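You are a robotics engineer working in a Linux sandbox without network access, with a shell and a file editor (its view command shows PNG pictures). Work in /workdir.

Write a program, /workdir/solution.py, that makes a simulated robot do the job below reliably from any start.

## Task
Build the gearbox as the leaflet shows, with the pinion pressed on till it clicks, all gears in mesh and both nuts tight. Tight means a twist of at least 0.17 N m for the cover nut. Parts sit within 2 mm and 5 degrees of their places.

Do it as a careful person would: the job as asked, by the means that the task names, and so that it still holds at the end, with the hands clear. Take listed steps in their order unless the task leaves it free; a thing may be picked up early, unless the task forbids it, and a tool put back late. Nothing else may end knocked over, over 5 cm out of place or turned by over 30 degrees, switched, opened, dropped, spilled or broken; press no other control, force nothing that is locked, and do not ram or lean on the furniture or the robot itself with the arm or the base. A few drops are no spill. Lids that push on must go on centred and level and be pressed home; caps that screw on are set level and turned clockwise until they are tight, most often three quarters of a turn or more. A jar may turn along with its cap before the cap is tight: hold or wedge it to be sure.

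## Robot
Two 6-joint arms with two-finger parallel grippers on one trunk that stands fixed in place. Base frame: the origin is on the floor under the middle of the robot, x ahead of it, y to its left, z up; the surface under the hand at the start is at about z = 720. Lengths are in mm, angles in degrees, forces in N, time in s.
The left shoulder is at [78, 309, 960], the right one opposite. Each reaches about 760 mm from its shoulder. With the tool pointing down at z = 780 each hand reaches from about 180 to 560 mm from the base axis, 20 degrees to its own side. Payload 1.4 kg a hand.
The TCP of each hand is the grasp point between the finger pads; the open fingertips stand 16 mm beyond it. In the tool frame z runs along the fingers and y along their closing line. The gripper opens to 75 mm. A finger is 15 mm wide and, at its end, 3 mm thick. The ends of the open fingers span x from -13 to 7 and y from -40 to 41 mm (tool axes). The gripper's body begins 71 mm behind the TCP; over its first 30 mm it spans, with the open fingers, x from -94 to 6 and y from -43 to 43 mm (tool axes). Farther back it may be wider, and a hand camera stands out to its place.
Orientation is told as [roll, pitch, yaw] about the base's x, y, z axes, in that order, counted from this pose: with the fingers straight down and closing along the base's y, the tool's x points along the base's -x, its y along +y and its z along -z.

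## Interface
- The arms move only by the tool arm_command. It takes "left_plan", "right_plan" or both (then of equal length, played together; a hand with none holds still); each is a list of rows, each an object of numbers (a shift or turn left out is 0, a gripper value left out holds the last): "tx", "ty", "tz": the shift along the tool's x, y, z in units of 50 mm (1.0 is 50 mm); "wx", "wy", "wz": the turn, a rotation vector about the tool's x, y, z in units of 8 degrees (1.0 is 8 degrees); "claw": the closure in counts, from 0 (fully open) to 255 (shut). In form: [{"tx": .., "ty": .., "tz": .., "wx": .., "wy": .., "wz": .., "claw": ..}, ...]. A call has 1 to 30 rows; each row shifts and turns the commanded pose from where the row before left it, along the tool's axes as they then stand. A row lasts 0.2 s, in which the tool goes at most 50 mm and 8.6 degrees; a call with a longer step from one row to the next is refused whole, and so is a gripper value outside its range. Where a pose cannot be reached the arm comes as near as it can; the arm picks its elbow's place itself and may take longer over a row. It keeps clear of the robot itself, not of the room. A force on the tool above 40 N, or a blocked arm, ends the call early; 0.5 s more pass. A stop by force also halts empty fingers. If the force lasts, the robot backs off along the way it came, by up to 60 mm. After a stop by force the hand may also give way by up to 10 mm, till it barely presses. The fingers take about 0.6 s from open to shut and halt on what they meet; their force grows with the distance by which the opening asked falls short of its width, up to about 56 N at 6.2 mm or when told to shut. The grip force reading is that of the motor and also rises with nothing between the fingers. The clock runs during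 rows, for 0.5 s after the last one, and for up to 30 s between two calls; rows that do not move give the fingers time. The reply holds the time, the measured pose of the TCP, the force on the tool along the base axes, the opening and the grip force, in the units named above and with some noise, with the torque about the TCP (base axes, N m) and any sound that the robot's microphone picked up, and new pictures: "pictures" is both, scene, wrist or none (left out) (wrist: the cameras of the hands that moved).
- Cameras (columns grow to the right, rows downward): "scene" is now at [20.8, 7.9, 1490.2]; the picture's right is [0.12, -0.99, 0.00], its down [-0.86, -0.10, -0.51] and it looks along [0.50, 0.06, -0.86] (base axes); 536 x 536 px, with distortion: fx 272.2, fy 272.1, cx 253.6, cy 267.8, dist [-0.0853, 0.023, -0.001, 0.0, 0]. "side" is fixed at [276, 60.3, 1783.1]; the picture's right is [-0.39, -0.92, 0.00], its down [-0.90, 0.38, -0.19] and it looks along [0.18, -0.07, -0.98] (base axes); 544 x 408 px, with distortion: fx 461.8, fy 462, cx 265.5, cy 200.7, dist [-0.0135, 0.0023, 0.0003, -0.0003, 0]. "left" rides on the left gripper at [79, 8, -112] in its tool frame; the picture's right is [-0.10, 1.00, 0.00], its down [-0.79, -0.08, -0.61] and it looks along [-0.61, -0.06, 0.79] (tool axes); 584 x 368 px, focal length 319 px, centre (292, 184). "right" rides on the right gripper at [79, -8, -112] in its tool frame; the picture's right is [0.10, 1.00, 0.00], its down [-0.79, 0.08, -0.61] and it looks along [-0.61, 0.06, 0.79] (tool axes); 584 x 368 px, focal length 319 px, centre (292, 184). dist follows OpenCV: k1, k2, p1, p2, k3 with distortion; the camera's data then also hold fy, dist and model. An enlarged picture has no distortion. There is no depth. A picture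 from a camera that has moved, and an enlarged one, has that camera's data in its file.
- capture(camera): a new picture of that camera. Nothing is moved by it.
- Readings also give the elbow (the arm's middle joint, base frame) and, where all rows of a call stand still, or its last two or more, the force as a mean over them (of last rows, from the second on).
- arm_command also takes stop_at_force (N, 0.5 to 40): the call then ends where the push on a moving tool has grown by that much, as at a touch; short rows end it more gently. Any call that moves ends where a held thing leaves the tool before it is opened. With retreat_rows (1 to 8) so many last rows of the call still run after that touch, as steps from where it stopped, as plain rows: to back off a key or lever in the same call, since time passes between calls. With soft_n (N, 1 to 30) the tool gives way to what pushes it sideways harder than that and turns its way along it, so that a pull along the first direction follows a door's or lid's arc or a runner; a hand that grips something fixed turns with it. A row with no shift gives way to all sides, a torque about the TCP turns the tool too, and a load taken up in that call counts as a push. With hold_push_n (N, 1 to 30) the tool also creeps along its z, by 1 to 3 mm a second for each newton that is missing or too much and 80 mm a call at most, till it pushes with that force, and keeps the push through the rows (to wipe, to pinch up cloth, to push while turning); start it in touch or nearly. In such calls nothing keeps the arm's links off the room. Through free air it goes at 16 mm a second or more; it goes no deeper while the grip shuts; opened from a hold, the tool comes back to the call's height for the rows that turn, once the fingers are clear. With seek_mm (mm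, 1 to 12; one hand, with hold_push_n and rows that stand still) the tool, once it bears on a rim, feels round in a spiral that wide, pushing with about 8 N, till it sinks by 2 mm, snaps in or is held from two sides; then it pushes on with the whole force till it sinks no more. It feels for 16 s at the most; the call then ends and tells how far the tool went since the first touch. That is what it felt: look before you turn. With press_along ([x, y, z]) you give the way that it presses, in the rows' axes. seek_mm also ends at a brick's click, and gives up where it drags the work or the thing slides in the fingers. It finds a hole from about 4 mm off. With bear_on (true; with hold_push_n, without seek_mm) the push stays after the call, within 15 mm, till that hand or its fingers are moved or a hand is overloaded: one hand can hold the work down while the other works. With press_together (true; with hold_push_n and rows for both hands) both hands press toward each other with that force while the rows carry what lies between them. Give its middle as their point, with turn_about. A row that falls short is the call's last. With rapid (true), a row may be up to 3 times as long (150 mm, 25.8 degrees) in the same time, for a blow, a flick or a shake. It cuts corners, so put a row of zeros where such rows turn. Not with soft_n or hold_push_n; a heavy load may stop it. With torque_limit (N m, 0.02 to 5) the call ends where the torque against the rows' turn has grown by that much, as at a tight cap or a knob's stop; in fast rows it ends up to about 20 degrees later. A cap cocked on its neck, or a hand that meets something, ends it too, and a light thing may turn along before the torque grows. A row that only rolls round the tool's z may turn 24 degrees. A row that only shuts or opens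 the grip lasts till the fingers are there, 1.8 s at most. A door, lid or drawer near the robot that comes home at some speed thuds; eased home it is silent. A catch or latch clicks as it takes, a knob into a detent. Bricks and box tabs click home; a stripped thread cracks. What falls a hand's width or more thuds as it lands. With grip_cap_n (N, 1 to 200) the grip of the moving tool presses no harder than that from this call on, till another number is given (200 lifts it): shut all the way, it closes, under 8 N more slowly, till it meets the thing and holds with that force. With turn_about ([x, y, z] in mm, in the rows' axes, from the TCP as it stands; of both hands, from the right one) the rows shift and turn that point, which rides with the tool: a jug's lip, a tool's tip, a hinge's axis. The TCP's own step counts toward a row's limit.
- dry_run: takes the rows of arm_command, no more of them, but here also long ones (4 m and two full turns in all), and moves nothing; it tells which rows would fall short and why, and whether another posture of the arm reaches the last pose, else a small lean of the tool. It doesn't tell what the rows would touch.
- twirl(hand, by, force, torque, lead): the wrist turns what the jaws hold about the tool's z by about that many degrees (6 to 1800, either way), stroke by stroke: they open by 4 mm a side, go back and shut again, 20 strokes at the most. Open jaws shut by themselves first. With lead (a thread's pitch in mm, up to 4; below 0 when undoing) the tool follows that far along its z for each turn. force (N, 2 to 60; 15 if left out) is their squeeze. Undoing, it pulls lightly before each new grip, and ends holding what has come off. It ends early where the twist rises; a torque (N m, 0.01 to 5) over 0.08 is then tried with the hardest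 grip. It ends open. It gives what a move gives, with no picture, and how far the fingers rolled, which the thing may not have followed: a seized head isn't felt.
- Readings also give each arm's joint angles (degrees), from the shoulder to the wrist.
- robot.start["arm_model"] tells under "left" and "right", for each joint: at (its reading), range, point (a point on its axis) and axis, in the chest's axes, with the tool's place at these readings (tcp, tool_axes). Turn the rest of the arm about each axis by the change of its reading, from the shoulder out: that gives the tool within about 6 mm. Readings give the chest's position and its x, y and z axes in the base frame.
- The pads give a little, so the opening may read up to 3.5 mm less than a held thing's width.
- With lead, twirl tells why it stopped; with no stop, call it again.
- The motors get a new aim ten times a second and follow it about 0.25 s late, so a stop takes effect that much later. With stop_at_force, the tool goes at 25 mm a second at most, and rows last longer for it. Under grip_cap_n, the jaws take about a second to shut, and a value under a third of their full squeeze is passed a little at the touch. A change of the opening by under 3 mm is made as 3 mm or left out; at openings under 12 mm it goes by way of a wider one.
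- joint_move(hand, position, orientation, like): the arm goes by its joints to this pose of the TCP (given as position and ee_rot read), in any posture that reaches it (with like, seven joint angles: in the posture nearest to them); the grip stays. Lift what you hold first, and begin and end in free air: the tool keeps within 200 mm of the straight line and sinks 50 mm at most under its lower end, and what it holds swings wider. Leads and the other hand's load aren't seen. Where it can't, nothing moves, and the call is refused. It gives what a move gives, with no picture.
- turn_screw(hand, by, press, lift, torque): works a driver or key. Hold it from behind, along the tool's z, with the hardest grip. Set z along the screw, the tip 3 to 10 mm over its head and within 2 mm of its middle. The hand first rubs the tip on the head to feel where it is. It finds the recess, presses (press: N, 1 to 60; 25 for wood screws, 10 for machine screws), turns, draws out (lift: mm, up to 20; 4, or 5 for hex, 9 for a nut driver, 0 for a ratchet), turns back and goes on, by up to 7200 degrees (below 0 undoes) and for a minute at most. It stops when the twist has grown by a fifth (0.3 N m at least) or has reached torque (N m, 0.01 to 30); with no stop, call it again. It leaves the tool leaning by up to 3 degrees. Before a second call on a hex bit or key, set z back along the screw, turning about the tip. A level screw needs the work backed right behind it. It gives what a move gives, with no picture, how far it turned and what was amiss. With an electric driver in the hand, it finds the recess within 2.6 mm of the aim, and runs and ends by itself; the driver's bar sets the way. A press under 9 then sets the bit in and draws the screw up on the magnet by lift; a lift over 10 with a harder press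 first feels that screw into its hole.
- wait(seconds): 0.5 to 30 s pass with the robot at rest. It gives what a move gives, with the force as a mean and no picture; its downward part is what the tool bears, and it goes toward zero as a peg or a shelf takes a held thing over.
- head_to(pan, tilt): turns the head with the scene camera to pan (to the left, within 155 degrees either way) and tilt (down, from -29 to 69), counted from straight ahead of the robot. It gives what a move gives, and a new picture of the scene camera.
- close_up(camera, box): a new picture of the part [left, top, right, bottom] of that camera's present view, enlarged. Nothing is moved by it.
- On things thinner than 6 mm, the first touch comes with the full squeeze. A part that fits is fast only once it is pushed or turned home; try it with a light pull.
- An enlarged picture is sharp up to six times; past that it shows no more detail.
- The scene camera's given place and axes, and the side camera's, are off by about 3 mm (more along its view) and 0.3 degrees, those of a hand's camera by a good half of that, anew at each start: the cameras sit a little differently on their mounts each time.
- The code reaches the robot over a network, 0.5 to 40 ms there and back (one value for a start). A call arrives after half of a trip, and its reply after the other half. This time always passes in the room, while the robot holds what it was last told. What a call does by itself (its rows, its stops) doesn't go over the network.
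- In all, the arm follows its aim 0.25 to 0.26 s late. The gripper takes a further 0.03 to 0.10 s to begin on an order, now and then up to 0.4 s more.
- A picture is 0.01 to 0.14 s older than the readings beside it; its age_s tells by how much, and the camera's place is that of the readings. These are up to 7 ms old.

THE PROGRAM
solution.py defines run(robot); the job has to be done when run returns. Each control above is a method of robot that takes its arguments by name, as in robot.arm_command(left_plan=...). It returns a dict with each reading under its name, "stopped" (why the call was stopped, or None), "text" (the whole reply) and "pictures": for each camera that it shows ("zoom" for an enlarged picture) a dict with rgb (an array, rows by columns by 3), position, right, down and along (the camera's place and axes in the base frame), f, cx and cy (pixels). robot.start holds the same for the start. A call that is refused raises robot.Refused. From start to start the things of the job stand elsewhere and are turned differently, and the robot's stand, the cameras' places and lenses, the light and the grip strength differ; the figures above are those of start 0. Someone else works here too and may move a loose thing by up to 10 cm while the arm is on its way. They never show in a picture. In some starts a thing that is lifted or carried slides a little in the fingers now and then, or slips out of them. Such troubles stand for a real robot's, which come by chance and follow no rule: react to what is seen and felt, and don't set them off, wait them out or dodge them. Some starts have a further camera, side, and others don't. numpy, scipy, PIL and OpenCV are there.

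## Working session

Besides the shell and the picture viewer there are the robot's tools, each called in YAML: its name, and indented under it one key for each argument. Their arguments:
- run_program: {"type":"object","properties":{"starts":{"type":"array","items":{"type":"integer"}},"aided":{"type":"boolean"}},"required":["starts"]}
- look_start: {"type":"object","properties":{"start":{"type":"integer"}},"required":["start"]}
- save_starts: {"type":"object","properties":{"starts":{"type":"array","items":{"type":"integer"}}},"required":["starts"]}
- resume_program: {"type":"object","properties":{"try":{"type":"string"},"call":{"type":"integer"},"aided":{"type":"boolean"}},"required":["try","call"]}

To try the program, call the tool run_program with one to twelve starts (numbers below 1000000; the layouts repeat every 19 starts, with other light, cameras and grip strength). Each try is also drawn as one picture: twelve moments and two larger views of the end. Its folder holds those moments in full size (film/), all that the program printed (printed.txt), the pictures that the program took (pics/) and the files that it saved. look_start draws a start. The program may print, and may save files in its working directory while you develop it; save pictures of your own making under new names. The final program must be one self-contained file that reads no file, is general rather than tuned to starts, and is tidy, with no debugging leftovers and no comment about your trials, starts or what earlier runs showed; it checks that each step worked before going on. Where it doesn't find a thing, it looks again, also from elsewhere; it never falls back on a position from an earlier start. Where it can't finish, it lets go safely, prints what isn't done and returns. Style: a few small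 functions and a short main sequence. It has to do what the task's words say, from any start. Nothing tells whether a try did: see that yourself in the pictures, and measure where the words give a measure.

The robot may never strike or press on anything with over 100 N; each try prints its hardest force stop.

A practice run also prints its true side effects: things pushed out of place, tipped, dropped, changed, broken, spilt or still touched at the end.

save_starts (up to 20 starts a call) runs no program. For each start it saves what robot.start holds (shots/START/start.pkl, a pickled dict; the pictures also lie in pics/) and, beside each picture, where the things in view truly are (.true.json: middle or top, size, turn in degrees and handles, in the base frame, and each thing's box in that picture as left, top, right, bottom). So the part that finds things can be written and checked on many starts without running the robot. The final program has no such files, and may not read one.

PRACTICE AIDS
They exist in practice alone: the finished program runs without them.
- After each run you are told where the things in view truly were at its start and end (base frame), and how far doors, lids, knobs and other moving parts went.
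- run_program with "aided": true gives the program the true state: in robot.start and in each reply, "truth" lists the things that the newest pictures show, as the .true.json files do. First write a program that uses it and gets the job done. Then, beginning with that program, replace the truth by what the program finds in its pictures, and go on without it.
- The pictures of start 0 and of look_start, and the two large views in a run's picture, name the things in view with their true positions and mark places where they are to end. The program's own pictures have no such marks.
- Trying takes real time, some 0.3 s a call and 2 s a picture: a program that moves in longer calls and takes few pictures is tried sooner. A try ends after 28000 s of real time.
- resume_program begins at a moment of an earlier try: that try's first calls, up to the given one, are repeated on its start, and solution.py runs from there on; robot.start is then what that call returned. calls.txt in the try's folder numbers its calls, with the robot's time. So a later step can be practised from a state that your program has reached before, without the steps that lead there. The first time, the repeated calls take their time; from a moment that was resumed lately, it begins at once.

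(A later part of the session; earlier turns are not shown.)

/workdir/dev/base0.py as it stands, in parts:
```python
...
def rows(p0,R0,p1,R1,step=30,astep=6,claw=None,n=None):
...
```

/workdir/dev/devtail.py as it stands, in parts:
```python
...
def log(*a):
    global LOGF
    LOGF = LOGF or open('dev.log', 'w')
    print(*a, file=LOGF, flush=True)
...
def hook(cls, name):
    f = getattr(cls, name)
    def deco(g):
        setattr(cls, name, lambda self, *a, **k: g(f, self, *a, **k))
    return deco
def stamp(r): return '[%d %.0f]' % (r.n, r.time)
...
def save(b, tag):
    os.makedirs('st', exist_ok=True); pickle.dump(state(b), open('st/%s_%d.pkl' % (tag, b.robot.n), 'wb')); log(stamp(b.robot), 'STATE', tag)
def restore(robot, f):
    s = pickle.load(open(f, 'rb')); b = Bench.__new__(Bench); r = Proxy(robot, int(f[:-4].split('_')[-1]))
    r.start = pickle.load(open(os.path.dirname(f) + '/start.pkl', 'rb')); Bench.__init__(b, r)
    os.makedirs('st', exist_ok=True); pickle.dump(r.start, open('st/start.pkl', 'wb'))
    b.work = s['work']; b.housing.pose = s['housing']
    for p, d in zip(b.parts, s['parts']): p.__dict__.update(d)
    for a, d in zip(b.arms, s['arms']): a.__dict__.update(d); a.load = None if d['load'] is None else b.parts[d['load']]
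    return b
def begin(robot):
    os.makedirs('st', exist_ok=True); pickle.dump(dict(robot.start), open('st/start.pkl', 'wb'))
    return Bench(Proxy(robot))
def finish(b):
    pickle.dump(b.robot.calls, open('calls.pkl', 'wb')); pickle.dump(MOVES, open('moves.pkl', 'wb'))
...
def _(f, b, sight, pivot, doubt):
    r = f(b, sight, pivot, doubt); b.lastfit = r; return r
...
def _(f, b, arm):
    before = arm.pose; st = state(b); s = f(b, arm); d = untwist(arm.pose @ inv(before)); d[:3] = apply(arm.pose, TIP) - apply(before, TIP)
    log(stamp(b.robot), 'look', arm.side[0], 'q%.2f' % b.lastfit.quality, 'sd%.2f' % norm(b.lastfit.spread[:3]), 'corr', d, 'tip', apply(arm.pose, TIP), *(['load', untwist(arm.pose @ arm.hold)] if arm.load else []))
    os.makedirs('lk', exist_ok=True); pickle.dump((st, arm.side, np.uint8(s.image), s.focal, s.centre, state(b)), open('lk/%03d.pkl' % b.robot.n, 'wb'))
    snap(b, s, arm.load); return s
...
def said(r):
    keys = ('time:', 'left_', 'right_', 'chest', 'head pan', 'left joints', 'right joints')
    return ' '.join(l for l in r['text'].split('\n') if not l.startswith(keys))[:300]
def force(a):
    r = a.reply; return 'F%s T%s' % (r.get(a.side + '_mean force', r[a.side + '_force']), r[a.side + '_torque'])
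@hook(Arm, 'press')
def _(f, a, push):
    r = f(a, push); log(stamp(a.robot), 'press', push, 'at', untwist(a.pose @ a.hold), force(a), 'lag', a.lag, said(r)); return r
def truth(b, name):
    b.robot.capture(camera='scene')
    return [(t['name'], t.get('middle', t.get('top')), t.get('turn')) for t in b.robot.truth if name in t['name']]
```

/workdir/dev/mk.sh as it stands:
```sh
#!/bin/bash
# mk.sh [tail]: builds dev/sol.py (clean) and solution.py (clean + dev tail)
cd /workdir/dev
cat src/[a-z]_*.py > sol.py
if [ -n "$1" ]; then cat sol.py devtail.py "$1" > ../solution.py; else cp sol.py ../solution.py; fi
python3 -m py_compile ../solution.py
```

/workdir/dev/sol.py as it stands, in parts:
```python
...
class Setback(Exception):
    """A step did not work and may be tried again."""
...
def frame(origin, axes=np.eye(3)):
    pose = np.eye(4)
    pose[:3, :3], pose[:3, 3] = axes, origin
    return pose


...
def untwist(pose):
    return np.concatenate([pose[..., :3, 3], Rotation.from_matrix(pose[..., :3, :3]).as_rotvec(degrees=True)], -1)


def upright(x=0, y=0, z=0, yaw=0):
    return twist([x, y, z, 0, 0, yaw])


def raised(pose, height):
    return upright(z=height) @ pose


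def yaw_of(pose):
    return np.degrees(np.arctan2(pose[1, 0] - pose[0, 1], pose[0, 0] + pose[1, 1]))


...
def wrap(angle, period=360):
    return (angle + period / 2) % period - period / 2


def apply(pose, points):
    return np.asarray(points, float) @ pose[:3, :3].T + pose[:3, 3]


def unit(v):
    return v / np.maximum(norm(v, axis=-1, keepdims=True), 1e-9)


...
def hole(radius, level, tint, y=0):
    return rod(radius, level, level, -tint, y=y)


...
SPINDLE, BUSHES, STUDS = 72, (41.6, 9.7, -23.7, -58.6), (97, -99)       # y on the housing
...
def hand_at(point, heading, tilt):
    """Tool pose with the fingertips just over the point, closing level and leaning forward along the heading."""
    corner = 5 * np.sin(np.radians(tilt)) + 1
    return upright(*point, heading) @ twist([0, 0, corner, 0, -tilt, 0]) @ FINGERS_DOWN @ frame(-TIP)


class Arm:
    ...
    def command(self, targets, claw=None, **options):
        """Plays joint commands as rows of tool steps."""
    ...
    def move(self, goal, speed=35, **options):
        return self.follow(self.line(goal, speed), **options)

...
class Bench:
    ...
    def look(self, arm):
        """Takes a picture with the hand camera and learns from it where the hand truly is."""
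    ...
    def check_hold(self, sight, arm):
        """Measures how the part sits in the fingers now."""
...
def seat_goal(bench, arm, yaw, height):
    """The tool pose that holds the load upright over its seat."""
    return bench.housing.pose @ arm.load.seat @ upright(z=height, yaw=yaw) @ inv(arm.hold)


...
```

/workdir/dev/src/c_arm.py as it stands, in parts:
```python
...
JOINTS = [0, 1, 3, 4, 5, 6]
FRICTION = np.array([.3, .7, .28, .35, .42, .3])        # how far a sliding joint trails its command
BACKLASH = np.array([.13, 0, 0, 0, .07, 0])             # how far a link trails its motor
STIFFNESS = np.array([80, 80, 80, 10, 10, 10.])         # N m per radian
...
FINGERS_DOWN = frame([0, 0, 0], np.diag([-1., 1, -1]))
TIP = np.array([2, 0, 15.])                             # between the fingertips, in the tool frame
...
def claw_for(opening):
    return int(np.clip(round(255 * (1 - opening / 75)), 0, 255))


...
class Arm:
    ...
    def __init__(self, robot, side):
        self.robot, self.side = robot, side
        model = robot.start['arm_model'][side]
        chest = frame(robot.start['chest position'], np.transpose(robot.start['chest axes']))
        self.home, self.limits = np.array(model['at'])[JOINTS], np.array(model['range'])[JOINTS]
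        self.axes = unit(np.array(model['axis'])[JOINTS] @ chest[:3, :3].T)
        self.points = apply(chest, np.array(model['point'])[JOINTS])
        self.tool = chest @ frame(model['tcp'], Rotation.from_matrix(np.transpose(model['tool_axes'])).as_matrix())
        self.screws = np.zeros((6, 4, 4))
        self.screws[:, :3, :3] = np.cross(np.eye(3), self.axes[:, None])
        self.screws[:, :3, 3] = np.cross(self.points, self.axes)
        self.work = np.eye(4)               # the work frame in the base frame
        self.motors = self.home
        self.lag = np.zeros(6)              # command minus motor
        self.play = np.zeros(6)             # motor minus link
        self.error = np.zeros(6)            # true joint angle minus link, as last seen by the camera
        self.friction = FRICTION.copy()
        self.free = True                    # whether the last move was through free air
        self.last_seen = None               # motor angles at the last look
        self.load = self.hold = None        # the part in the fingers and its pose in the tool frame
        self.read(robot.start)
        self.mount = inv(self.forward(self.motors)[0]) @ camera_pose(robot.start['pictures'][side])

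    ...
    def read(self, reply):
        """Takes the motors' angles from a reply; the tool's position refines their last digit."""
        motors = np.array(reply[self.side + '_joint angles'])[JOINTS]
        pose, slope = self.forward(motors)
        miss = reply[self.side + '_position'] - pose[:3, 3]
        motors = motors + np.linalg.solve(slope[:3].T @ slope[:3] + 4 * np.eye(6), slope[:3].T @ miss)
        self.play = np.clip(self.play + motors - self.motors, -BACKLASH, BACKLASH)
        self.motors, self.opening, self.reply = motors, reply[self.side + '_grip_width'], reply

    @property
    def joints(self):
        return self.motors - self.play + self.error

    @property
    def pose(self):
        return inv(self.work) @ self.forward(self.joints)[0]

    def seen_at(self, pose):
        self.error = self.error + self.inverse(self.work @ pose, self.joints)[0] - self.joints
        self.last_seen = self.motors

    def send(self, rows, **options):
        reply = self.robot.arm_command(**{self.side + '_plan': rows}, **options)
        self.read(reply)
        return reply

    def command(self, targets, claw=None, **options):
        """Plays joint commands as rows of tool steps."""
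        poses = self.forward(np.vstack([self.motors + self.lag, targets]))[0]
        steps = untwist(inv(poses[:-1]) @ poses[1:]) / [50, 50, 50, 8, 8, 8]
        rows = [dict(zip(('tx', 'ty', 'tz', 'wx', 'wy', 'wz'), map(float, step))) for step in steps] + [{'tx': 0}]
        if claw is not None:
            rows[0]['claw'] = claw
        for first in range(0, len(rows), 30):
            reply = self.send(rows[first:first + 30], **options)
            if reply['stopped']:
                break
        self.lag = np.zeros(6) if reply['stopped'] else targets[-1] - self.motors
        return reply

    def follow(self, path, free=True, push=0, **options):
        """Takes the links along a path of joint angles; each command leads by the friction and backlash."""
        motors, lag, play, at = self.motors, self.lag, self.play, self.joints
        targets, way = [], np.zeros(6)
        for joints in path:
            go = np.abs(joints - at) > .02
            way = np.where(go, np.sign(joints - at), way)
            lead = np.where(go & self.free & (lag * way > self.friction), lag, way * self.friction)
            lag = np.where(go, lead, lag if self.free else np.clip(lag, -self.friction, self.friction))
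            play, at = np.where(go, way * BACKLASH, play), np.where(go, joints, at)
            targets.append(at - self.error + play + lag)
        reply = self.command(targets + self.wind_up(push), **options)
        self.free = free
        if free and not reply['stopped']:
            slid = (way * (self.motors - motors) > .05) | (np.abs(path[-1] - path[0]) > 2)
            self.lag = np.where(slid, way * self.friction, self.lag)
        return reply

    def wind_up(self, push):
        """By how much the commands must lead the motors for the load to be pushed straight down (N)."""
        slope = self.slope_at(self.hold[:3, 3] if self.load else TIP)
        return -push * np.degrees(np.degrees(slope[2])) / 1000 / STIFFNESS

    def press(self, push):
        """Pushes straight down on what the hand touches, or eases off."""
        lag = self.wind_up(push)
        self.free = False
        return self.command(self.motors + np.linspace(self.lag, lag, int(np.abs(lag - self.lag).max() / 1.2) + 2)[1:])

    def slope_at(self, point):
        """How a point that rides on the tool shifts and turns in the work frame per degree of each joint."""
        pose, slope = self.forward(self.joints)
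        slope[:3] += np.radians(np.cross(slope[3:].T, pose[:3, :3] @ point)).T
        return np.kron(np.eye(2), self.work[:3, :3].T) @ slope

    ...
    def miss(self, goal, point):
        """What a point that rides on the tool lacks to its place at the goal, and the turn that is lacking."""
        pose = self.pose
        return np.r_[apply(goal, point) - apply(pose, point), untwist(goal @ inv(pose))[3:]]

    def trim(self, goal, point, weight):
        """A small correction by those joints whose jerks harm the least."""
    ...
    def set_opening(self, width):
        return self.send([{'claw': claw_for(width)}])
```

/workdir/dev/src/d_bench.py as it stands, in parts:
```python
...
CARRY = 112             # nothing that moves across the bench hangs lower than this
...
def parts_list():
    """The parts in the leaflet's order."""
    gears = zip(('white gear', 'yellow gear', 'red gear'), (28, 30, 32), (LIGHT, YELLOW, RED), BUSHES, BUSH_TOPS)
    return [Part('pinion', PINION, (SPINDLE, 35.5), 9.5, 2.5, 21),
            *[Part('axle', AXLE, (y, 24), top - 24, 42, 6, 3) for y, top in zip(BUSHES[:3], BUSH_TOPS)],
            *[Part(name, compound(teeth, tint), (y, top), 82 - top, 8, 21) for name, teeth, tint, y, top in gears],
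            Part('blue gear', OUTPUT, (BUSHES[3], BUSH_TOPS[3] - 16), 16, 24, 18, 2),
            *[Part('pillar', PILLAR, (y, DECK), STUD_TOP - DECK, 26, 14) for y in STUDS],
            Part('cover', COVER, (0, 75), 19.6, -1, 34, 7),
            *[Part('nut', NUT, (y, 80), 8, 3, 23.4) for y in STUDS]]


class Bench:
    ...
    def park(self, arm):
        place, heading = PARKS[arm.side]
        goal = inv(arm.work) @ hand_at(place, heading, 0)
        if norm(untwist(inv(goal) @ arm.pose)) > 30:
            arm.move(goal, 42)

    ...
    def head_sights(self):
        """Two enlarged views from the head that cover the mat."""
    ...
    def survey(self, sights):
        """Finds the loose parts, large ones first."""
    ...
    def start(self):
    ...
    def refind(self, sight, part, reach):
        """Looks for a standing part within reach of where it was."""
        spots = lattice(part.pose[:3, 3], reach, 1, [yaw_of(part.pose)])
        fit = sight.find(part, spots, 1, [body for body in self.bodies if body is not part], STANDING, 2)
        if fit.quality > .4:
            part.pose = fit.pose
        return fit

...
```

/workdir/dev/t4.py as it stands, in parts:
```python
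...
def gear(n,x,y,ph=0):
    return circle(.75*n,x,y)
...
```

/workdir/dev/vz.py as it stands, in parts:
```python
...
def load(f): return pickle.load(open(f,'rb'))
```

run_program:
  starts: [3,12]
  aided: true

```text
start 3: the program ran to its end; ended at 282 s after 192 calls; force stops 0; side effects: none; picture: runs/013_start3/film.png
truly, at the start (base frame, mm): gear axle middle [422.0, 190.0, 772.0], turned -90.0 degrees; gear axle middle [422.0, 145.0, 772.0], turned -90.0 degrees; gear axle middle [422.0, 100.0, 772.0], turned -90.0 degrees; white gear middle [522.0, -85.0, 748.0], turned -90.0 degrees; yellow gear middle [602.0, 345.0, 748.0], turned -90.0 degrees; red gear middle [517.0, 280.0, 748.0], turned -90.0 degrees; blue output gear middle [607.0, -165.0, 769.0], turned -90.0 degrees; cover pillar middle [502.0, 352.0, 760.0], turned -90.0 degrees; cover pillar middle [502.0, -172.0, 760.0], turned -90.0 degrees; bearing cover middle [412.0, -85.0, 752.0], turned -90.0 degrees; motor pinion middle [612.0, 260.0, 746.0], turned -90.0 degrees; cover nut middle [412.0, 345.0, 746.0], turned -90.0 degrees; cover nut middle [412.0, 285.0, 746.0], turned -90.0 degrees; grey work board middle [507.0, 90.0, 739.0], turned -90.0 degrees; motor housing middle [547.0, 90.0, 784.0], turned -90.0 degrees
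truly, at the end (base frame, mm): gear axle middle [422.0, 190.0, 772.0], turned -90.0 degrees; gear axle middle [422.0, 145.0, 772.0], turned -90.0 degrees; gear axle middle [422.0, 100.0, 772.0], turned -90.0 degrees; white gear middle [522.0, -85.0, 748.0], turned -90.0 degrees; yellow gear middle [602.0, 345.0, 748.0], turned -90.0 degrees; red gear middle [517.0, 280.0, 748.0], turned -90.0 degrees; blue output gear middle [607.0, -165.0, 769.0], turned -90.0 degrees; cover pillar middle [502.0, 352.0, 760.0], turned -90.0 degrees; cover pillar middle [502.0, -172.0, 760.0], turned -90.0 degrees; bearing cover middle [412.0, -85.0, 752.0], turned -90.0 degrees; motor pinion middle [612.0, 260.0, 746.0], turned -90.0 degrees; cover nut middle [412.0, 345.0, 746.0], turned -90.0 degrees; cover nut middle [412.0, 285.0, 746.0], turned -90.0 degrees

start 12: the program ran to its end; ended at 286 s after 192 calls; force stops 0; side effects: none; picture: runs/013_start12/film.png
truly, at the start (base frame, mm): gear axle middle [272.0, 90.0, 772.0], turned -90.0 degrees; gear axle middle [272.0, 45.0, 772.0], turned -90.0 degrees; gear axle middle [272.0, 0.0, 772.0], turned -90.0 degrees; white gear middle [372.0, -185.0, 748.0], turned -90.0 degrees; yellow gear middle [452.0, 245.0, 748.0], turned -90.0 degrees; red gear middle [367.0, 180.0, 748.0], turned -90.0 degrees; blue output gear middle [457.0, -265.0, 769.0], turned -90.0 degrees; cover pillar middle [352.0, 252.0, 760.0], turned -90.0 degrees; cover pillar middle [352.0, -272.0, 760.0], turned -90.0 degrees; bearing cover middle [262.0, -185.0, 752.0], turned -90.0 degrees; motor pinion middle [462.0, 160.0, 746.0], turned -90.0 degrees; cover nut middle [262.0, 245.0, 746.0], turned -90.0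 degrees; cover nut middle [262.0, 185.0, 746.0], turned -90.0 degrees; motor spindle middle [397.0, 62.0, 779.0], turned to 0.0 degrees (shut 0.0, open 360.0); motor housing middle [397.0, -10.0, 784.0], turned -90.0 degrees; grey work board middle [357.0, -10.0, 739.0], turned -90.0 degrees
truly, at the end (base frame, mm): gear axle middle [272.0, 90.0, 772.0], turned -90.0 degrees; gear axle middle [272.0, 45.0, 772.0], turned -90.0 degrees; gear axle middle [272.0, 0.0, 772.0], turned -90.0 degrees; white gear middle [372.0, -185.0, 748.0], turned -90.0 degrees; yellow gear middle [452.0, 245.0, 748.0], turned -90.0 degrees; red gear middle [367.0, 180.0, 748.0], turned -90.0 degrees; blue output gear middle [457.0, -265.0, 769.0], turned -90.0 degrees; cover pillar middle [352.0, 252.0, 760.0], turned -90.0 degrees; cover pillar middle [352.0, -272.0, 760.0], turned -90.0 degrees; bearing cover middle [262.0, -185.0, 752.0], turned -90.0 degrees; motor pinion middle [462.0, 160.0, 746.0], turned -90.0 degrees; cover nut middle [262.0, 245.0, 746.0], turned -90.0 degrees; cover nut middle [262.0, 185.0, 746.0], turned -90.0 degrees
truly, parts that move: motor spindle turns from 0 (shut) to 360 (open) degrees: 0 at the start, 0 to 0 on the way, 0 at the end
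```

```bash
cd /workdir; cat runs/013*/fr.txt
```

```text
l 280 [  6. 118.  49.] [1, 1] [0.23 0.38 0.63 0.29 0.37 0.3 ] 0.15
l 280 [  6. 117.  48.] [1, -1] [0.35 0.67 0.64 0.4  0.53 0.34] 0.07
l 280 [  4. 117.  48.] [-1, -1] [0.33 0.54 0.62 0.38 0.5  0.32] 0.09
l 400 [32. 84. 57.] [1, 1] [0.32 0.76 0.43 0.25 0.5  0.35] 0.16
l 400 [32. 83. 57.] [1, -1] [0.34 0.97 0.67 0.53 0.55 0.39] 0.08
l 400 [30. 82. 57.] [-1, -1] [0.29 0.81 0.49 0.28 0.45 0.25] 0.15
l 480 [47. 57. 62.] [1, 1] [0.33 0.93 0.4  0.29 0.55 0.38] 0.26
l 480 [47. 57. 62.] [1, -1] [0.27 0.92 0.65 0.48 0.48 0.34] 0.25
l 480 [45. 57. 62.] [-1, -1] [0.29 1.03 0.45 0.29 0.44 0.36] 0.23
l 540 [52. 52. 53.] [1, 1] [ 0.23  1.26 -0.09  0.55  0.48  0.25] 0.28
l 540 [52. 50. 54.] [1, -1] [0.25 1.44 0.99 0.89 0.52 0.31] 0.1
l 540 [51. 50. 54.] [-1, -1] [ 0.27  1.21 -0.16 -0.05  0.4   0.29] 0.21
l 590 [48. 61. 34.] [1, 1] [0.22 0.98 0.47 0.5  0.38 0.4 ] 0.13
l 590 [48. 60. 34.] [1, -1] [0.32 1.1  0.68 0.6  0.7  0.38] 0.24
l 590 [47. 60. 33.] [-1, -1] [0.26 0.9  0.51 0.21 0.52 0.42] 0.21
r 280 [  5. 118.  48.] [1, 1] [0.41 0.4  0.59 0.39 0.5  0.41] 0.21
r 280 [  5. 117.  48.] [1, -1] [0.24 0.56 0.47 0.37 0.38 0.29] 0.09
r 280 [  3. 117.  49.] [-1, -1] [0.38 0.55 0.37 0.33 0.45 0.38] 0.15
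r 400 [32. 84. 57.] [1, 1] [0.27 0.9  0.22 0.43 0.36 0.45] 0.13
r 400 [32. 83. 57.] [1, -1] [0.24 0.86 0.62 0.58 0.32 0.31] 0.15
r 400 [30. 83. 57.] [-1, -1] [0.29 0.86 0.26 0.3  0.39 0.37] 0.18
r 480 [47. 59. 62.] [1, 1] [0.33 0.88 0.15 0.59 0.4  0.4 ] 0.23
r 480 [47. 59. 61.] [1, -1] [0.28 0.93 0.35 0.5  0.43 0.46] 0.15
r 480 [45. 58. 61.] [-1, -1] [0.26 0.98 0.37 0.32 0.41 0.34] 0.17
r 540 [52. 52. 52.] [1, 1] [0.19 0.83 0.52 0.32 0.26 0.26] 0.18
r 540 [52. 52. 52.] [1, -1] [0.22 1.03 0.56 0.59 0.35 0.3 ] 0.12
r 540 [50. 51. 53.] [-1, -1] [ 0.26  1.42 -0.37 -0.13  0.38  0.29] 0.12
r 590 [49. 61. 34.] [1, 1] [0.22 0.98 0.44 0.47 0.41 0.35] 0.13
r 590 [49. 59. 35.] [1, -1] [0.29 0.93 0.35 0.44 0.52 0.38] 0.19
r 590 [47. 59. 34.] [-1, -1] [0.3  0.9  0.35 0.32 0.52 0.33] 0.18
l 280 [  6. 117.  49.] [1, 1] [0.37 0.61 0.38 0.42 0.55 0.4 ] 0.08
l 280 [  6. 117.  48.] [1, -1] [0.34 0.77 0.67 0.57 0.51 0.46] 0.14
l 280 [  4. 117.  48.] [-1, -1] [0.31 0.69 0.44 0.27 0.52 0.39] 0.08
l 400 [32. 83. 58.] [1, 1] [0.27 0.97 0.14 0.44 0.38 0.39] 0.18
l 400 [32. 83. 57.] [1, -1] [0.32 0.99 0.67 0.56 0.53 0.48] 0.15
l 400 [30. 82. 57.] [-1, -1] [0.28 0.83 0.35 0.23 0.37 0.32] 0.19
l 480 [47. 59. 62.] [1, 1] [0.26 0.81 0.44 0.13 0.41 0.34] 0.1
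l 480 [47. 58. 62.] [1, -1] [0.32 0.98 0.48 0.54 0.59 0.47] 0.22
l 480 [45. 58. 62.] [-1, -1] [0.24 0.9  0.5  0.42 0.53 0.36] 0.14
l 540 [52. 52. 53.] [1, 1] [0.25 1.03 0.42 0.27 0.42 0.36] 0.15
l 540 [52. 51. 54.] [1, -1] [0.3  0.92 0.29 0.46 0.58 0.41] 0.22
l 540 [50. 51. 53.] [-1, -1] [0.3  0.94 0.42 0.35 0.59 0.39] 0.09
l 590 [49. 60. 35.] [1, 1] [0.26 0.98 0.33 0.39 0.47 0.44] 0.17
l 590 [49. 59. 35.] [1, -1] [0.28 1.04 0.57 0.55 0.47 0.42] 0.11
l 590 [48. 59. 35.] [-1, -1] [0.29 1.08 0.22 0.19 0.59 0.44] 0.1
r 280 [  4. 118.  49.] [1, 1] [0.26 0.55 0.54 0.49 0.56 0.33] 0.1
r 280 [  4. 117.  49.] [1, -1] [0.23 0.56 0.56 0.45 0.55 0.43] 0.13
r 280 [  3. 117.  49.] [-1, -1] [0.19 0.62 0.58 0.43 0.51 0.24] 0.12
r 400 [32. 84. 57.] [1, 1] [0.28 0.84 0.43 0.38 0.58 0.35] 0.19
r 400 [32. 83. 57.] [1, -1] [0.25 0.75 0.44 0.36 0.52 0.34] 0.04
r 400 [30. 83. 57.] [-1, -1] [0.3  0.82 0.55 0.46 0.6  0.44] 0.16
r 480 [47. 58. 63.] [1, 1] [0.16 1.01 0.17 0.3  0.41 0.38] 0.09
r 480 [47. 58. 62.] [1, -1] [0.22 1.13 0.83 0.75 0.62 0.41] 0.13
r 480 [46. 58. 62.] [-1, -1] [0.27 1.06 0.22 0.2  0.53 0.35] 0.11
r 540 [51. 52. 54.] [1, 1] [0.15 1.1  0.16 0.54 0.4  0.34] 0.2
r 540 [52. 51. 54.] [1, -1] [0.25 1.26 0.32 0.55 0.51 0.4 ] 0.16
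r 540 [50. 51. 53.] [-1, -1] [0.21 1.11 0.13 0.19 0.47 0.36] 0.22
r 590 [49. 60. 34.] [1, 1] [0.17 1.15 0.1  0.74 0.48 0.45] 0.12
r 590 [49. 59. 35.] [1, -1] [0.2  0.92 0.27 0.4  0.61 0.49] 0.11
r 590 [48. 58. 34.] [-1, -1] [0.2  1.3  0.09 0.06 0.47 0.25] 0.06
```

```bash
cd /workdir/dev; cat > x5.py <<'E'
def run(robot):
    b = begin(robot)
    try:
      a = b.arms[0]
      for r, tilt in ((400, 10), (540, 25), (480, 15)):
        goal = hand_at([60 + r, 300, 885], 0, tilt); a.move(goal)
        for mode in range(3):
            for signs in ([1, 1, 1, 1, 1, 1], [1, 1, -1, 1, 1, 1], [1, -1, -1, 1, 1, 1]):
                d = np.array(signs) * 2.
                c0 = a.motors + a.lag; ms = []
                for k in range(5):
                    sg = (-1) ** k
                    c = a.motors + a.lag
                    path = c + np.outer([.17, .5, .83, 1], c0 + sg * d - c)
                    back = -sg * np.array([[0, 0, 0, 0, 0, 0], [.35, 0, 0, 0, 0, 0], [.3, 0, 0, 0, .5, .5]][mode])
                    if mode: path = np.vstack([path, path[-1] + np.outer([0, 1, 0, 1, 0], back)])
                    a.command(path); ms.append(a.motors * 1)
                a.command([c0])
                hw = [(4 - np.abs(ms[k + 1] - ms[k])) / 2 for k in range(4)]
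                print(mode, r, signs[1:3], np.mean(hw, 0), np.std(hw, 0), file=open('fr.txt', 'a'))
    finally:
        finish(b)
E
./mk.sh x5.py
```

```text
(no output)
```

run_program:
  starts: [3]
  aided: true

```text
start 3: the program ran to its end; ended at 327 s after 165 calls; force stops 0; side effects: none; picture: runs/014_start3/film.png
truly, at the start (base frame, mm): gear axle middle [422.0, 190.0, 772.0], turned -90.0 degrees; gear axle middle [422.0, 145.0, 772.0], turned -90.0 degrees; gear axle middle [422.0, 100.0, 772.0], turned -90.0 degrees; white gear middle [522.0, -85.0, 748.0], turned -90.0 degrees; yellow gear middle [602.0, 345.0, 748.0], turned -90.0 degrees; red gear middle [517.0, 280.0, 748.0], turned -90.0 degrees; blue output gear middle [607.0, -165.0, 769.0], turned -90.0 degrees; cover pillar middle [502.0, 352.0, 760.0], turned -90.0 degrees; cover pillar middle [502.0, -172.0, 760.0], turned -90.0 degrees; bearing cover middle [412.0, -85.0, 752.0], turned -90.0 degrees; motor pinion middle [612.0, 260.0, 746.0], turned -90.0 degrees; cover nut middle [412.0, 345.0, 746.0], turned -90.0 degrees; cover nut middle [412.0, 285.0, 746.0], turned -90.0 degrees; grey work board middle [507.0, 90.0, 739.0], turned -90.0 degrees; motor housing middle [547.0, 90.0, 784.0], turned -90.0 degrees
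truly, at the end (base frame, mm): gear axle middle [422.0, 190.0, 772.0], turned -90.0 degrees; gear axle middle [422.0, 145.0, 772.0], turned -90.0 degrees; gear axle middle [422.0, 100.0, 772.0], turned -90.0 degrees; white gear middle [522.0, -85.0, 748.0], turned -90.0 degrees; yellow gear middle [602.0, 345.0, 748.0], turned -90.0 degrees; red gear middle [517.0, 280.0, 748.0], turned -90.0 degrees; blue output gear middle [607.0, -165.0, 769.0], turned -90.0 degrees; cover pillar middle [502.0, 352.0, 760.0], turned -90.0 degrees; cover pillar middle [502.0, -172.0, 760.0], turned -90.0 degrees; bearing cover middle [412.0, -85.0, 752.0], turned -90.0 degrees; motor pinion middle [612.0, 260.0, 746.0], turned -90.0 degrees; cover nut middle [412.0, 345.0, 746.0], turned -90.0 degrees; cover nut middle [412.0, 285.0, 746.0], turned -90.0 degrees; motor housing middle [547.0, 90.0, 784.0], turned -90.0 degrees; grey work board middle [507.0, 90.0, 739.0], turned -90.0 degrees
```

```bash
cd /workdir; cat runs/014*/fr.txt
```

```text
0 400 [1, 1] [0.35 0.83 0.33 0.39 0.54 0.36] [0.07 0.03 0.08 0.07 0.08 0.12]
0 400 [1, -1] [0.32 1.   0.7  0.58 0.52 0.38] [0.01 0.07 0.12 0.07 0.02 0.06]
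0 400 [-1, -1] [0.3  0.9  0.24 0.17 0.48 0.29] [0.04 0.08 0.08 0.06 0.08 0.07]
1 400 [1, 1] [0.26 0.7  0.22 0.26 0.5  0.24] [0.02 0.05 0.16 0.07 0.05 0.04]
1 400 [1, -1] [0.33 0.87 0.54 0.42 0.63 0.3 ] [0.02 0.03 0.09 0.07 0.02 0.06]
1 400 [-1, -1] [0.28 0.82 0.17 0.14 0.48 0.18] [0.01 0.07 0.04 0.04 0.05 0.03]
2 400 [1, 1] [0.3  0.74 0.18 0.12 0.44 0.29] [0.04 0.07 0.1  0.09 0.02 0.04]
2 400 [1, -1] [0.31 0.7  0.38 0.35 0.56 0.43] [0.02 0.08 0.05 0.02 0.08 0.08]
2 400 [-1, -1] [0.28 0.81 0.27 0.25 0.5  0.34] [0.06 0.13 0.17 0.15 0.09 0.1 ]
0 540 [1, 1] [0.25 0.89 0.22 0.19 0.45 0.32] [0.02 0.12 0.12 0.13 0.01 0.02]
0 540 [1, -1] [0.29 1.04 0.4  0.46 0.61 0.4 ] [0.02 0.16 0.27 0.2  0.05 0.03]
0 540 [-1, -1] [ 0.28  1.07 -0.11  0.03  0.51  0.34] [0.03 0.09 0.06 0.06 0.02 0.02]
1 540 [1, 1] [0.22 0.96 0.02 0.27 0.41 0.34] [0.01 0.1  0.13 0.11 0.04 0.02]
1 540 [1, -1] [0.26 0.99 0.42 0.39 0.45 0.26] [0.01 0.09 0.21 0.2  0.03 0.04]
1 540 [-1, -1] [0.28 0.75 0.21 0.19 0.45 0.29] [0.02 0.06 0.16 0.12 0.05 0.06]
2 540 [1, 1] [0.29 0.74 0.29 0.16 0.53 0.39] [0.03 0.06 0.09 0.12 0.08 0.04]
2 540 [1, -1] [0.32 0.86 0.28 0.27 0.61 0.41] [0.02 0.07 0.18 0.12 0.05 0.07]
2 540 [-1, -1] [0.27 1.02 0.04 0.09 0.53 0.46] [0.02 0.13 0.18 0.09 0.05 0.02]
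0 480 [1, 1] [0.3  1.16 0.12 0.55 0.52 0.41] [0.02 0.05 0.18 0.1  0.04 0.02]
0 480 [1, -1] [0.27 1.22 0.77 0.73 0.48 0.44] [0.03 0.27 0.23 0.21 0.02 0.09]
0 480 [-1, -1] [0.3  1.18 0.16 0.15 0.59 0.39] [0.02 0.09 0.09 0.05 0.07 0.07]
1 480 [1, 1] [0.24 1.02 0.05 0.43 0.39 0.23] [0.01 0.09 0.12 0.21 0.07 0.07]
1 480 [1, -1] [0.25 0.74 0.1  0.11 0.43 0.26] [0.02 0.12 0.24 0.14 0.05 0.02]
1 480 [-1, -1] [ 0.23  0.95 -0.16 -0.02  0.4   0.22] [0.01 0.05 0.1  0.05 0.03 0.06]
2 480 [1, 1] [0.28 0.84 0.13 0.31 0.53 0.34] [0.02 0.14 0.06 0.14 0.09 0.04]
2 480 [1, -1] [0.28 0.8  0.21 0.24 0.58 0.5 ] [0.03 0.15 0.22 0.15 0.16 0.12]
2 480 [-1, -1] [0.29 0.9  0.06 0.09 0.5  0.37] [0.03 0.09 0.17 0.08 0.07 0.03]
```

```bash
cd /workdir/dev; python3 - <<'E'
s=open('src/c_arm.py').read()
s=s.replace("FRICTION = np.array([.3, .7, .28, .35, .42, .3])        # how far a sliding joint trails its command","FRICTION = np.array([.28, .55, .42, .38, .48, .36])     # how far a sliding joint trails its command")
s=s.replace("        self.friction = FRICTION.copy()\n","")
s=s.replace('''    def seen_at(self, pose):''','''    @property
    def friction(self):
        """The shoulder rubs the more, the farther the arm is stretched out."""
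        return FRICTION + [0, np.interp(self.motors[1], [5, 50], [0, .45]), 0, 0, 0, 0]

    def seen_at(self, pose):''')
a=s.index("    def wind_up"); b=s.index("    def slope_at")
s=s[:a]+'''    def press(self, push, aside=(0, 0), torque=0):
        """Winds the joints up so that the load is pushed down and aside (N) and twisted about the vertical (N m)."""
        slope = self.slope_at(self.hold[:3, 3] if self.load else TIP)
        lag = np.degrees(np.degrees([*aside, -push] @ slope[:3]) / 1000 + torque * slope[5]) / STIFFNESS
        if push:
            lag[1:3] -= np.sign(slope[2, 1:3]) * self.friction[1:3]
        self.free = False
        return self.command(self.motors + np.linspace(self.lag, lag, int(np.abs(lag - self.lag).max() / .8) + 2)[1:])

'''+s[b:]
s=s.replace("def follow(self, path, free=True, push=0, **options)","def follow(self, path, free=True, **options)").replace("targets + self.wind_up(push)","targets")
open('src/c_arm.py','w').write(s)
s=open('devtail.py').read()
s=s.replace("""def _(f, a, push):
    r = f(a, push); log(stamp(a.robot), 'press', push, 'at', untwist(a.pose @ a.hold), force(a), 'lag', a.lag, said(r)); return r""","""def _(f, a, push, *k, **kk):
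    r = f(a, push, *k, **kk); log(stamp(a.robot), 'press', push, *k, *kk.values(), 'at', untwist(a.pose @ a.hold if a.load else a.pose @ frame(TIP) @ FINGERS_DOWN), force(a), said(r)); return r""")
s=s.replace("'right joints')","'right joints', 'stops so far')")
s=s.replace("a.__dict__.update(d);","a.__dict__.update({k: v for k, v in d.items() if k != 'friction'});")
open('devtail.py','w').write(s)
E
cat > x6.py <<'E'
def off(b, a): return (inv(b.housing.pose @ a.load.seat) @ a.pose @ a.hold)[:3, 3] - [0, 0, a.load.entry]
def run(robot):
    b = restore(robot, '/workdir/runs/010_start3/st/offered_87.pkl'); a = b.arms[0]; p = a.load; yaw = yaw_of(a.pose @ a.hold)
    try:
        for trial in range(12):
            a.move(seat_goal(b, a, yaw, p.entry + 10), 5); b.check_hold(b.look(a), a)
            ang = trial * 2.4; d = np.array([np.cos(ang), np.sin(ang)]) * (0 if trial < 4 else 3)
            a.move(upright(*d) @ seat_goal(b, a, yaw, p.entry - 4), 3, free=False); log('LANDED', d, off(b, a), force(a))
            if trial % 2:
                t = a.reply['time']
                r = a.send([{'tx': 0}] * 3, hold_push_n=8, seek_mm=4, press_along=[float(v) for v in -a.pose[2, :3]]); log('SEEK', r['time'] - t, off(b, a), force(a), said(r))
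                b.look(a); log('END', off(b, a)); a.lag *= 0
                continue
            a.press(6); b.look(a); log('PRESSED', off(b, a)); aside = np.zeros(2)
            for k in range(14):
                o = off(b, a)
                if o[2] < -4: break
                aside -= unit(o[:2]) * .5
                a.press(6, aside); log('  feel', off(b, a), force(a))
            a.press(6); b.look(a); log('END', k, off(b, a))
            a.press(0)
    finally:
        finish(b)
E
./mk.sh x6.py
```

```text
(no output)
```

resume_program:
  try: "010_start3"
  call: 87
  aided: true

```text
start 3: the program ran to its end; ended at 321 s after 82 calls; force stops 0; side effects: gb housing is still touched; gb axle is still touched; picture: runs/015_start3/film.png
truly, at the start (base frame, mm): gear axle middle [422.0, 190.0, 772.0], turned -90.0 degrees; gear axle middle [422.0, 145.0, 772.0], turned -90.0 degrees; gear axle middle [422.0, 100.0, 772.0], turned -90.0 degrees; white gear middle [522.0, -85.0, 748.0], turned -90.0 degrees; yellow gear middle [602.0, 345.0, 748.0], turned -90.0 degrees; red gear middle [517.0, 280.0, 748.0], turned -90.0 degrees; blue output gear middle [607.0, -165.0, 769.0], turned -90.0 degrees; cover pillar middle [502.0, 352.0, 760.0], turned -90.0 degrees; cover pillar middle [502.0, -172.0, 760.0], turned -90.0 degrees; bearing cover middle [412.0, -85.0, 752.0], turned -90.0 degrees; motor pinion middle [612.0, 260.0, 746.0], turned -90.0 degrees; cover nut middle [412.0, 345.0, 746.0], turned -90.0 degrees; cover nut middle [412.0, 285.0, 746.0], turned -90.0 degrees; grey work board middle [507.0, 90.0, 739.0], turned -90.0 degrees; motor housing middle [547.0, 90.0, 784.0], turned -90.0 degrees
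truly, at the end (base frame, mm): gear axle middle [568.0, 126.0, 796.0], turned -109.0 degrees; white gear middle [522.0, -85.0, 748.0], turned -90.0 degrees; yellow gear middle [602.0, 345.0, 748.0], turned -90.0 degrees; red gear middle [517.0, 280.0, 748.0], turned -90.0 degrees; blue output gear middle [607.0, -165.0, 769.0], turned -90.0 degrees; cover pillar middle [502.0, 352.0, 760.0], turned -90.0 degrees; cover pillar middle [502.0, -172.0, 760.0], turned -90.0 degrees; bearing cover middle [412.0, -85.0, 752.0], turned -90.0 degrees; motor pinion middle [547.0, 162.0, 781.0], turned -161.0 degrees; cover nut middle [412.0, 345.0, 746.0], turned -90.0 degrees; cover nut middle [412.0, 285.0, 746.0], turned -90.0 degrees; motor housing middle [548.0, 90.0, 784.0], turned -90.0 degrees; grey work board middle [507.0, 90.0, 739.0], turned -90.0 degrees; gearbox leaflet middle [868.0, -2.0, 853.0], turned -104.0 degrees
```

```bash
cd /workdir; ls runs | tail -1; grep -E "LANDED|PRESSED|feel|END|stopped|SEEK" runs/015*/dev.log | cut -c1-280
```

```text
015_start3
LANDED [0. 0.] [ 0.75  0.68 -1.58] F[2.4, -1.7, -0.2] T[0.04, -0.01, 0.05]
PRESSED [ -1.35   0.53 -11.47]
END 0 [ -1.32   0.53 -11.55]
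LANDED [-0.  0.] [ 2.69 -0.81 -0.71] F[-1.7, 0.0, 1.1] T[-0.01, 0.02, -0.01]
SEEK 18.299999999999997 [15.22 -6.12 -5.43] F[-1.37, 0.64, 8.33] T[0.03, 0.05, -0.04] the left tool went since the first touch: [3.5, -1.8, -2.6]
END [14.44 -4.51 -1.49]
LANDED [ 0. -0.] [10.09 -3.27  0.46] F[3.8, -1.5, 3.7] T[-0.02, -0.18, 0.01]
PRESSED [ 9.89 -3.49 -1.5 ]
  feel [ 9.7  -3.82 -1.93] F[2.3, -0.7, 12.5] T[0.0, -0.08, -0.03]
  feel [ 9.03 -3.85 -2.08] F[3.0, -0.7, 13.0] T[0.02, -0.16, 0.02]
  feel [-1.09 -0.49 -3.87] F[2.0, 0.6, 11.3] T[0.0, -0.23, 0.01]
  feel [-37.99  12.07 -28.88] F[1.1, -0.2, 5.3] T[-0.05, -0.18, -0.03]
END 4 [-70.63  22.66 -50.32]
LANDED [0. 0.] [ -7.3    2.52 -13.88] F[0.7, -0.4, -0.7] T[-0.02, 0.01, 0.01]
SEEK 20.5 [ 21.36  -9.62 -46.77] F[-1.09, 0.13, 7.57] T[0.05, 0.06, 0.01] the left tool went since the first touch: [4.3, -1.5, -2.1]
END [ 18.77  -6.21 -42.26]
LANDED [-2.95 -0.52] [-4.63  1.92 -4.87] F[1.8, -1.4, -0.6] T[-0.02, 0.02, 0.02]
PRESSED [-27.09   9.88 -29.78]
END 0 [-38.12  13.67 -44.65]
LANDED [ 2.53 -1.61] [ 3.21 -3.18 -2.78] F[0.1, -0.1, 0.2] T[0.05, 0.01, 0.0]
SEEK 20.400000000000006 [  8.75  -7.03 -47.05] F[-2.39, 0.82, 7.86] T[0.08, 0.06, -0.03] the left tool went since the first touch: [0.3, -0.6, 0.0]
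END [  8.76  -5.72 -41.19]
LANDED [-0.78  2.9 ] [-0.27  2.82 -0.85] F[0.0, 0.5, -1.0] T[-0.03, 0.01, 0.02]
PRESSED [-20.97   9.82 -23.78]
END 0 [-37.66  15.67 -43.3 ]
LANDED [-1.38 -2.66] [-1.23 -0.5  -4.72] F[2.8, -0.6, -0.8] T[0.02, 0.02, -0.04]
SEEK 21.299999999999983 [ 22.53 -11.12 -47.69] F[-0.07, 0.36, 6.34] T[-0.01, 0.06, -0.02] the left tool went since the first touch: [1.1, -0.4, -0.1]
END [ 21.74  -7.84 -42.03]
LANDED [2.82 1.03] [ 8.18 -1.68  0.55] F[2.3, -1.2, -0.2] T[0.01, 0.01, -0.02]
PRESSED [-11.45   4.49 -23.52]
END 0 [-26.39   9.63 -43.64]
LANDED [-2.77  1.14] [-7.24  1.26 -6.13] F[2.8, -0.9, 0.0] T[0.01, 0.02, 0.03]
SEEK 21.100000000000023 [ 12.56  -7.93 -46.7 ] F[-1.7, 0.66, 7.53] T[0.02, 0.09, 0.01] the left tool went since the first touch: [0.5, -0.4, 0.0]
END [ 11.53  -4.99 -40.62]
LANDED [ 1.27 -2.72] [ 1.58 -0.73 -3.68] F[2.7, -1.4, -0.2] T[0.02, 0.01, 0.02]
PRESSED [-18.73   7.04 -27.63]
END 0 [-31.39  11.39 -43.84]
LANDED [0.9  2.86] [-1.1   2.   -2.45] F[-0.9, 0.0, -0.4] T[0.03, 0.04, 0.04]
SEEK 19.899999999999977 [ 11.68  -4.81 -46.02] F[-0.41, 0.13, 7.73] T[0.03, 0.06, 0.06] the left tool went since the first touch: [0.2, -0.3, -0.1]
END [ 10.2   -1.44 -40.44]
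```

```bash
cd /workdir/dev; python3 - <<'E'
s=open('src/c_arm.py').read()
a=s.index("    def press"); b=s.index("    def slope_at")
s=s[:a]+'''    def wind_up(self, wrench):
        """By how much the commands must lead the motors for a force (N) and a torque (N m) on the load."""
        slope = self.slope_at(self.hold[:3, 3] if self.load else TIP)
        return np.degrees(np.degrees(wrench[:3] @ slope[:3]) / 1000 + wrench[3:] @ slope[3:]) / STIFFNESS

    def lean(self, change):
        """Shifts the joint commands while the hand is in touch with something."""
        self.free = False
        return self.command(self.motors + self.lag + np.outer(np.linspace(0, 1, int(np.abs(change).max() / .8) + 2)[1:], change))

    def press(self, push):
        """Pushes straight down (N) on what the hand touches, or eases off."""
        lag = self.wind_up([0, 0, -push, 0, 0, 0])
        lag[1:3] += np.sign(lag[1:3]) * self.friction[1:3]
        return self.lean(lag - self.lag)

'''+s[b:]
s=s.replace('''        for first in range(0, len(rows), 30):
            reply = self.send(rows[first:first + 30], **options)
            if reply['stopped']:
                break
        self.lag = np.zeros(6) if reply['stopped'] else targets[-1] - self.motors
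        return reply
''','''        for first in range(0, len(rows), 30):
            reply = self.send(rows[first:first + 30], **options)
        self.lag = targets[-1] - self.motors
        return reply
''')
s=s.replace('''        self.read(reply)
        return reply
''','''        self.read(reply)
        if reply['stopped']:
            self.lag = np.zeros(6)
            raise Setback(reply['stopped'])
        return reply
''')
s=s.replace("if free and not reply['stopped']:","if free:")
open('src/c_arm.py','w').write(s)

s=open('src/d_bench.py').read()
s=s.replace("top - 24, 42, 6, 3)","top - 24, 38, 6, 3)").replace("(SPINDLE, 35.5), 9.5,","(SPINDLE, 35), 10,")
open('src/d_bench.py','w').write(s)
E
cat > src/e_steps.py <<'E'
# ---------------------------------------------------------------- taking and setting down

def hang_of(arm):
    """How far the fingertips or the load hang below the tool's origin."""
    lowest = min(apply(arm.pose, TIP)[2], (arm.pose @ arm.hold)[2, 3] if arm.load else np.inf)
    return arm.pose[2, 3] - lowest


def rise(arm):
    lacking = CARRY + hang_of(arm) - arm.pose[2, 3]
    if lacking > 10:
        arm.move(raised(arm.pose, lacking), 20)


def travel(bench, arm, goal, opening=None):
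    """Rises, crosses the bench and stops high over the goal."""
    for other in bench.arms:
        if other is not arm:
            bench.park(other)
    rise(arm)
    arm.move(raised(goal, max(CARRY + hang_of(arm) - goal[2, 3], 25)), claw=None if opening is None else claw_for(opening))


def settle(arm, goal, within):
    """Moves to the goal and corrects by the joints' readings."""
    arm.move(goal, 6)
    for _ in range(4):
        if norm(arm.miss(goal, TIP)[:3]) < within:
            break
        arm.trim(goal, TIP, np.array([1, 1, 1, .7, .7, .7]))


def pick(bench, part, plan):
    arm, turn = plan.arm, yaw_of(part.pose)

    def grip(height=0):
        return upright(*part.pose[:3, 3] + [0, 0, height], turn if part.round else yaw_of(part.pose)) @ plan.take

    travel(bench, arm, grip(), part.width + 14)
    bench.look(arm)
    clear = min(part.height, 45) - part.grip + 6
    for height, reach in ((clear + 18, 8), (clear, 3)):
        arm.move(grip(height), 15)
        if bench.refind(bench.look(arm), part, reach).quality < .4:
            raise Setback(f'the {part.name} is not where it was')
    for _ in range(3):
        settle(arm, grip(), 1.2)
        bench.look(arm)
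        if norm(arm.miss(grip(), TIP)[:3]) < 1.8:
            break
    arm.set_opening(0)
    bench.refind(bench.look(arm), part, 3)
    arm.load = part
    arm.hold = arm.grasp = inv(arm.pose) @ part.pose
    if abs(arm.opening - part.width + 1.5) > 3.5:
        raise Setback(f'the fingers missed the {part.name}')
    arm.move(raised(arm.pose, 25), 6)


def seat_goal(bench, arm, yaw, height):
    """The tool pose that holds the load upright over its seat."""
    return bench.housing.pose @ arm.load.seat @ upright(z=height, yaw=yaw) @ inv(arm.hold)


def offset_of(bench, arm):
    """Where the load's foot is, counted from its seat."""
    return (inv(bench.housing.pose @ arm.load.seat) @ arm.pose @ arm.hold)[:3, 3]


def meshing_yaw(bench, sight, part, yaw):
    """The nearest yaw at which a gear's teeth stand over the gaps of the gear that drives it."""
    gears = [gear for gear in bench.parts if gear.solids[0].teeth]
    if part not in gears[1:]:
        return yaw
    driver, teeth = gears[gears.index(part) - 1], part.solids[0].teeth
    bench.refind(sight, driver, 1)
    return yaw + wrap(-yaw_of(inv(bench.housing.pose) @ driver.pose) * 12 / teeth - yaw, 360 / teeth)


def offer(bench, arm, plan):
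    """Brings the load to high over its pin or hole; returns the yaw at which it is to go on."""
    part = arm.load
    yaw = yaw_of(plan.put @ arm.hold) if part.round else 0
    travel(bench, arm, seat_goal(bench, arm, yaw, part.entry))
    sight = bench.look(arm)
    bench.check_hold(sight, arm)
    return meshing_yaw(bench, sight, part, yaw)


def feel(bench, arm, depth):
    """Bears on the rim and nudges the load toward its hole; tells whether it sank in."""
    arm.press(5)
    for _ in range(8):
        offset = offset_of(bench, arm)
        if offset[2] < arm.load.entry - depth or norm(offset[:2]) > 5:
            break
        arm.lean(arm.wind_up([*-.45 * unit(offset[:2]), 0, 0, 0, 0]))
    bench.look(arm)
    return offset_of(bench, arm)[2] < arm.load.entry - 3


def enter(bench, arm, yaw):
    """Starts the load on its pin or in its hole."""
    part = arm.load
    for _ in range(6):
        for _ in range(3):
            arm.move(seat_goal(bench, arm, yaw, part.entry + 7), 8)
            bench.check_hold(bench.look(arm), arm)
            if norm(offset_of(bench, arm) - [0, 0, part.entry + 7]) < 5:
                break
        for _ in range(3):
            arm.move(seat_goal(bench, arm, yaw, part.entry - 3), 3, free=False)
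            if offset_of(bench, arm)[2] < part.entry + 1:
                break
        if norm(offset_of(bench, arm)[:2]) < 4 and feel(bench, arm, 4.5):
            return
        arm.press(0)
    raise Setback(f'the {part.name} does not find its hole')


def lower(bench, arm, yaw):
    """Slides the load down to its seat, turning it to and fro where it is held up."""
    for turn in (0, 0, 5, -5, 9, -9):
        arm.move(seat_goal(bench, arm, yaw + turn, -2), 6, free=False)
        arm.press(5)
        bench.check_hold(bench.look(arm), arm)
        if offset_of(bench, arm)[2] < (3 if arm.load.name == 'pinion' else 1):
            return
    raise Setback(f'the {arm.load.name} does not go down')


def press_home(bench, arm):
    for push in (12, 16, 20, 23, 26):
        if 'snap' in arm.press(push)['text']:
            return
    raise Setback('the pinion does not click')


def release(bench, arm):
    part = arm.load
    arm.press(0)
    part.pose, part.placed, arm.load = bench.housing.pose @ part.seat @ upright(yaw=yaw_of(arm.pose @ arm.hold)), True, None
    arm.set_opening(part.width + 7)
    arm.move(raised(arm.pose, 25), 6)


E
python3 - <<'E'
s=open('/workdir/dev/devtail.py').read()
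s=s[:s.index("def truth(b, name)")]
s+='''@hook(Arm, 'lean')
def _(f, a, ch):
    r = f(a, ch)
    if np.abs(ch[1:3]).max() < .3: log(stamp(a.robot), '  lean', 'at', untwist(a.pose @ a.hold if a.load else a.pose @ frame(TIP) @ FINGERS_DOWN), force(a), said(r))
    return r
def truth(b, name=''):
    W = inv(b.work); h = [t for t in b.robot.truth if 'housing' in t['name']]
    o = np.array(h[0]['centre'][:2] + [740]) if h else b.work[:3, 3]
    return [(t['name'], *(np.array(t['centre']) - o)[:2].tolist(), t['foot_top_z'][0] - 740, t['yaw'], t['tilt']) for t in b.robot.truth if name.split()[0] in t['name'] and 'foot_top_z' in t]
def wrapf(name):
    f = globals()[name]
    def g(*a, **k):
        log('--', name); r = f(*a, **k)
        if r is not None: log('--', name, '->', r)
        return r
    globals()[name] = g
for n_ in ('pick', 'offer', 'enter', 'feel', 'lower', 'release'): wrapf(n_)
'''
open('/workdir/dev/devtail.py','w').write(s)
E
cat > x4.py <<'E'
import traceback
def run(robot):
    b = begin(robot)
    try:
        b.start(); save(b, 'start')
        for p in b.parts[:11]:
            for attempt in range(3):
                try:
                    plan, c = b.plan(p); a = plan.arm; log('=====', p.name, a.side, plan.tilt)
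                    pick(b, p, plan); break
                except Setback as e:
                    log('SETBACK', e); a.load = None; a.set_opening(p.width + 14); rise(a); b.park(a); b.survey(b.head_sights())
            yaw = offer(b, a, plan); save(b, 'offered')
            enter(b, a, yaw); lower(b, a, yaw)
            if p.name == 'pinion': press_home(b, a)
            release(b, a); s = b.look(a); b.refind(s, p, 2); save(b, 'placed')
            log('TRUTH', truth(b, p.name))
    except Setback as e:
        log('SETBACK', e); print(e)
    finally:
        finish(b)
E
./mk.sh x4.py
```

```text
(no output)
```

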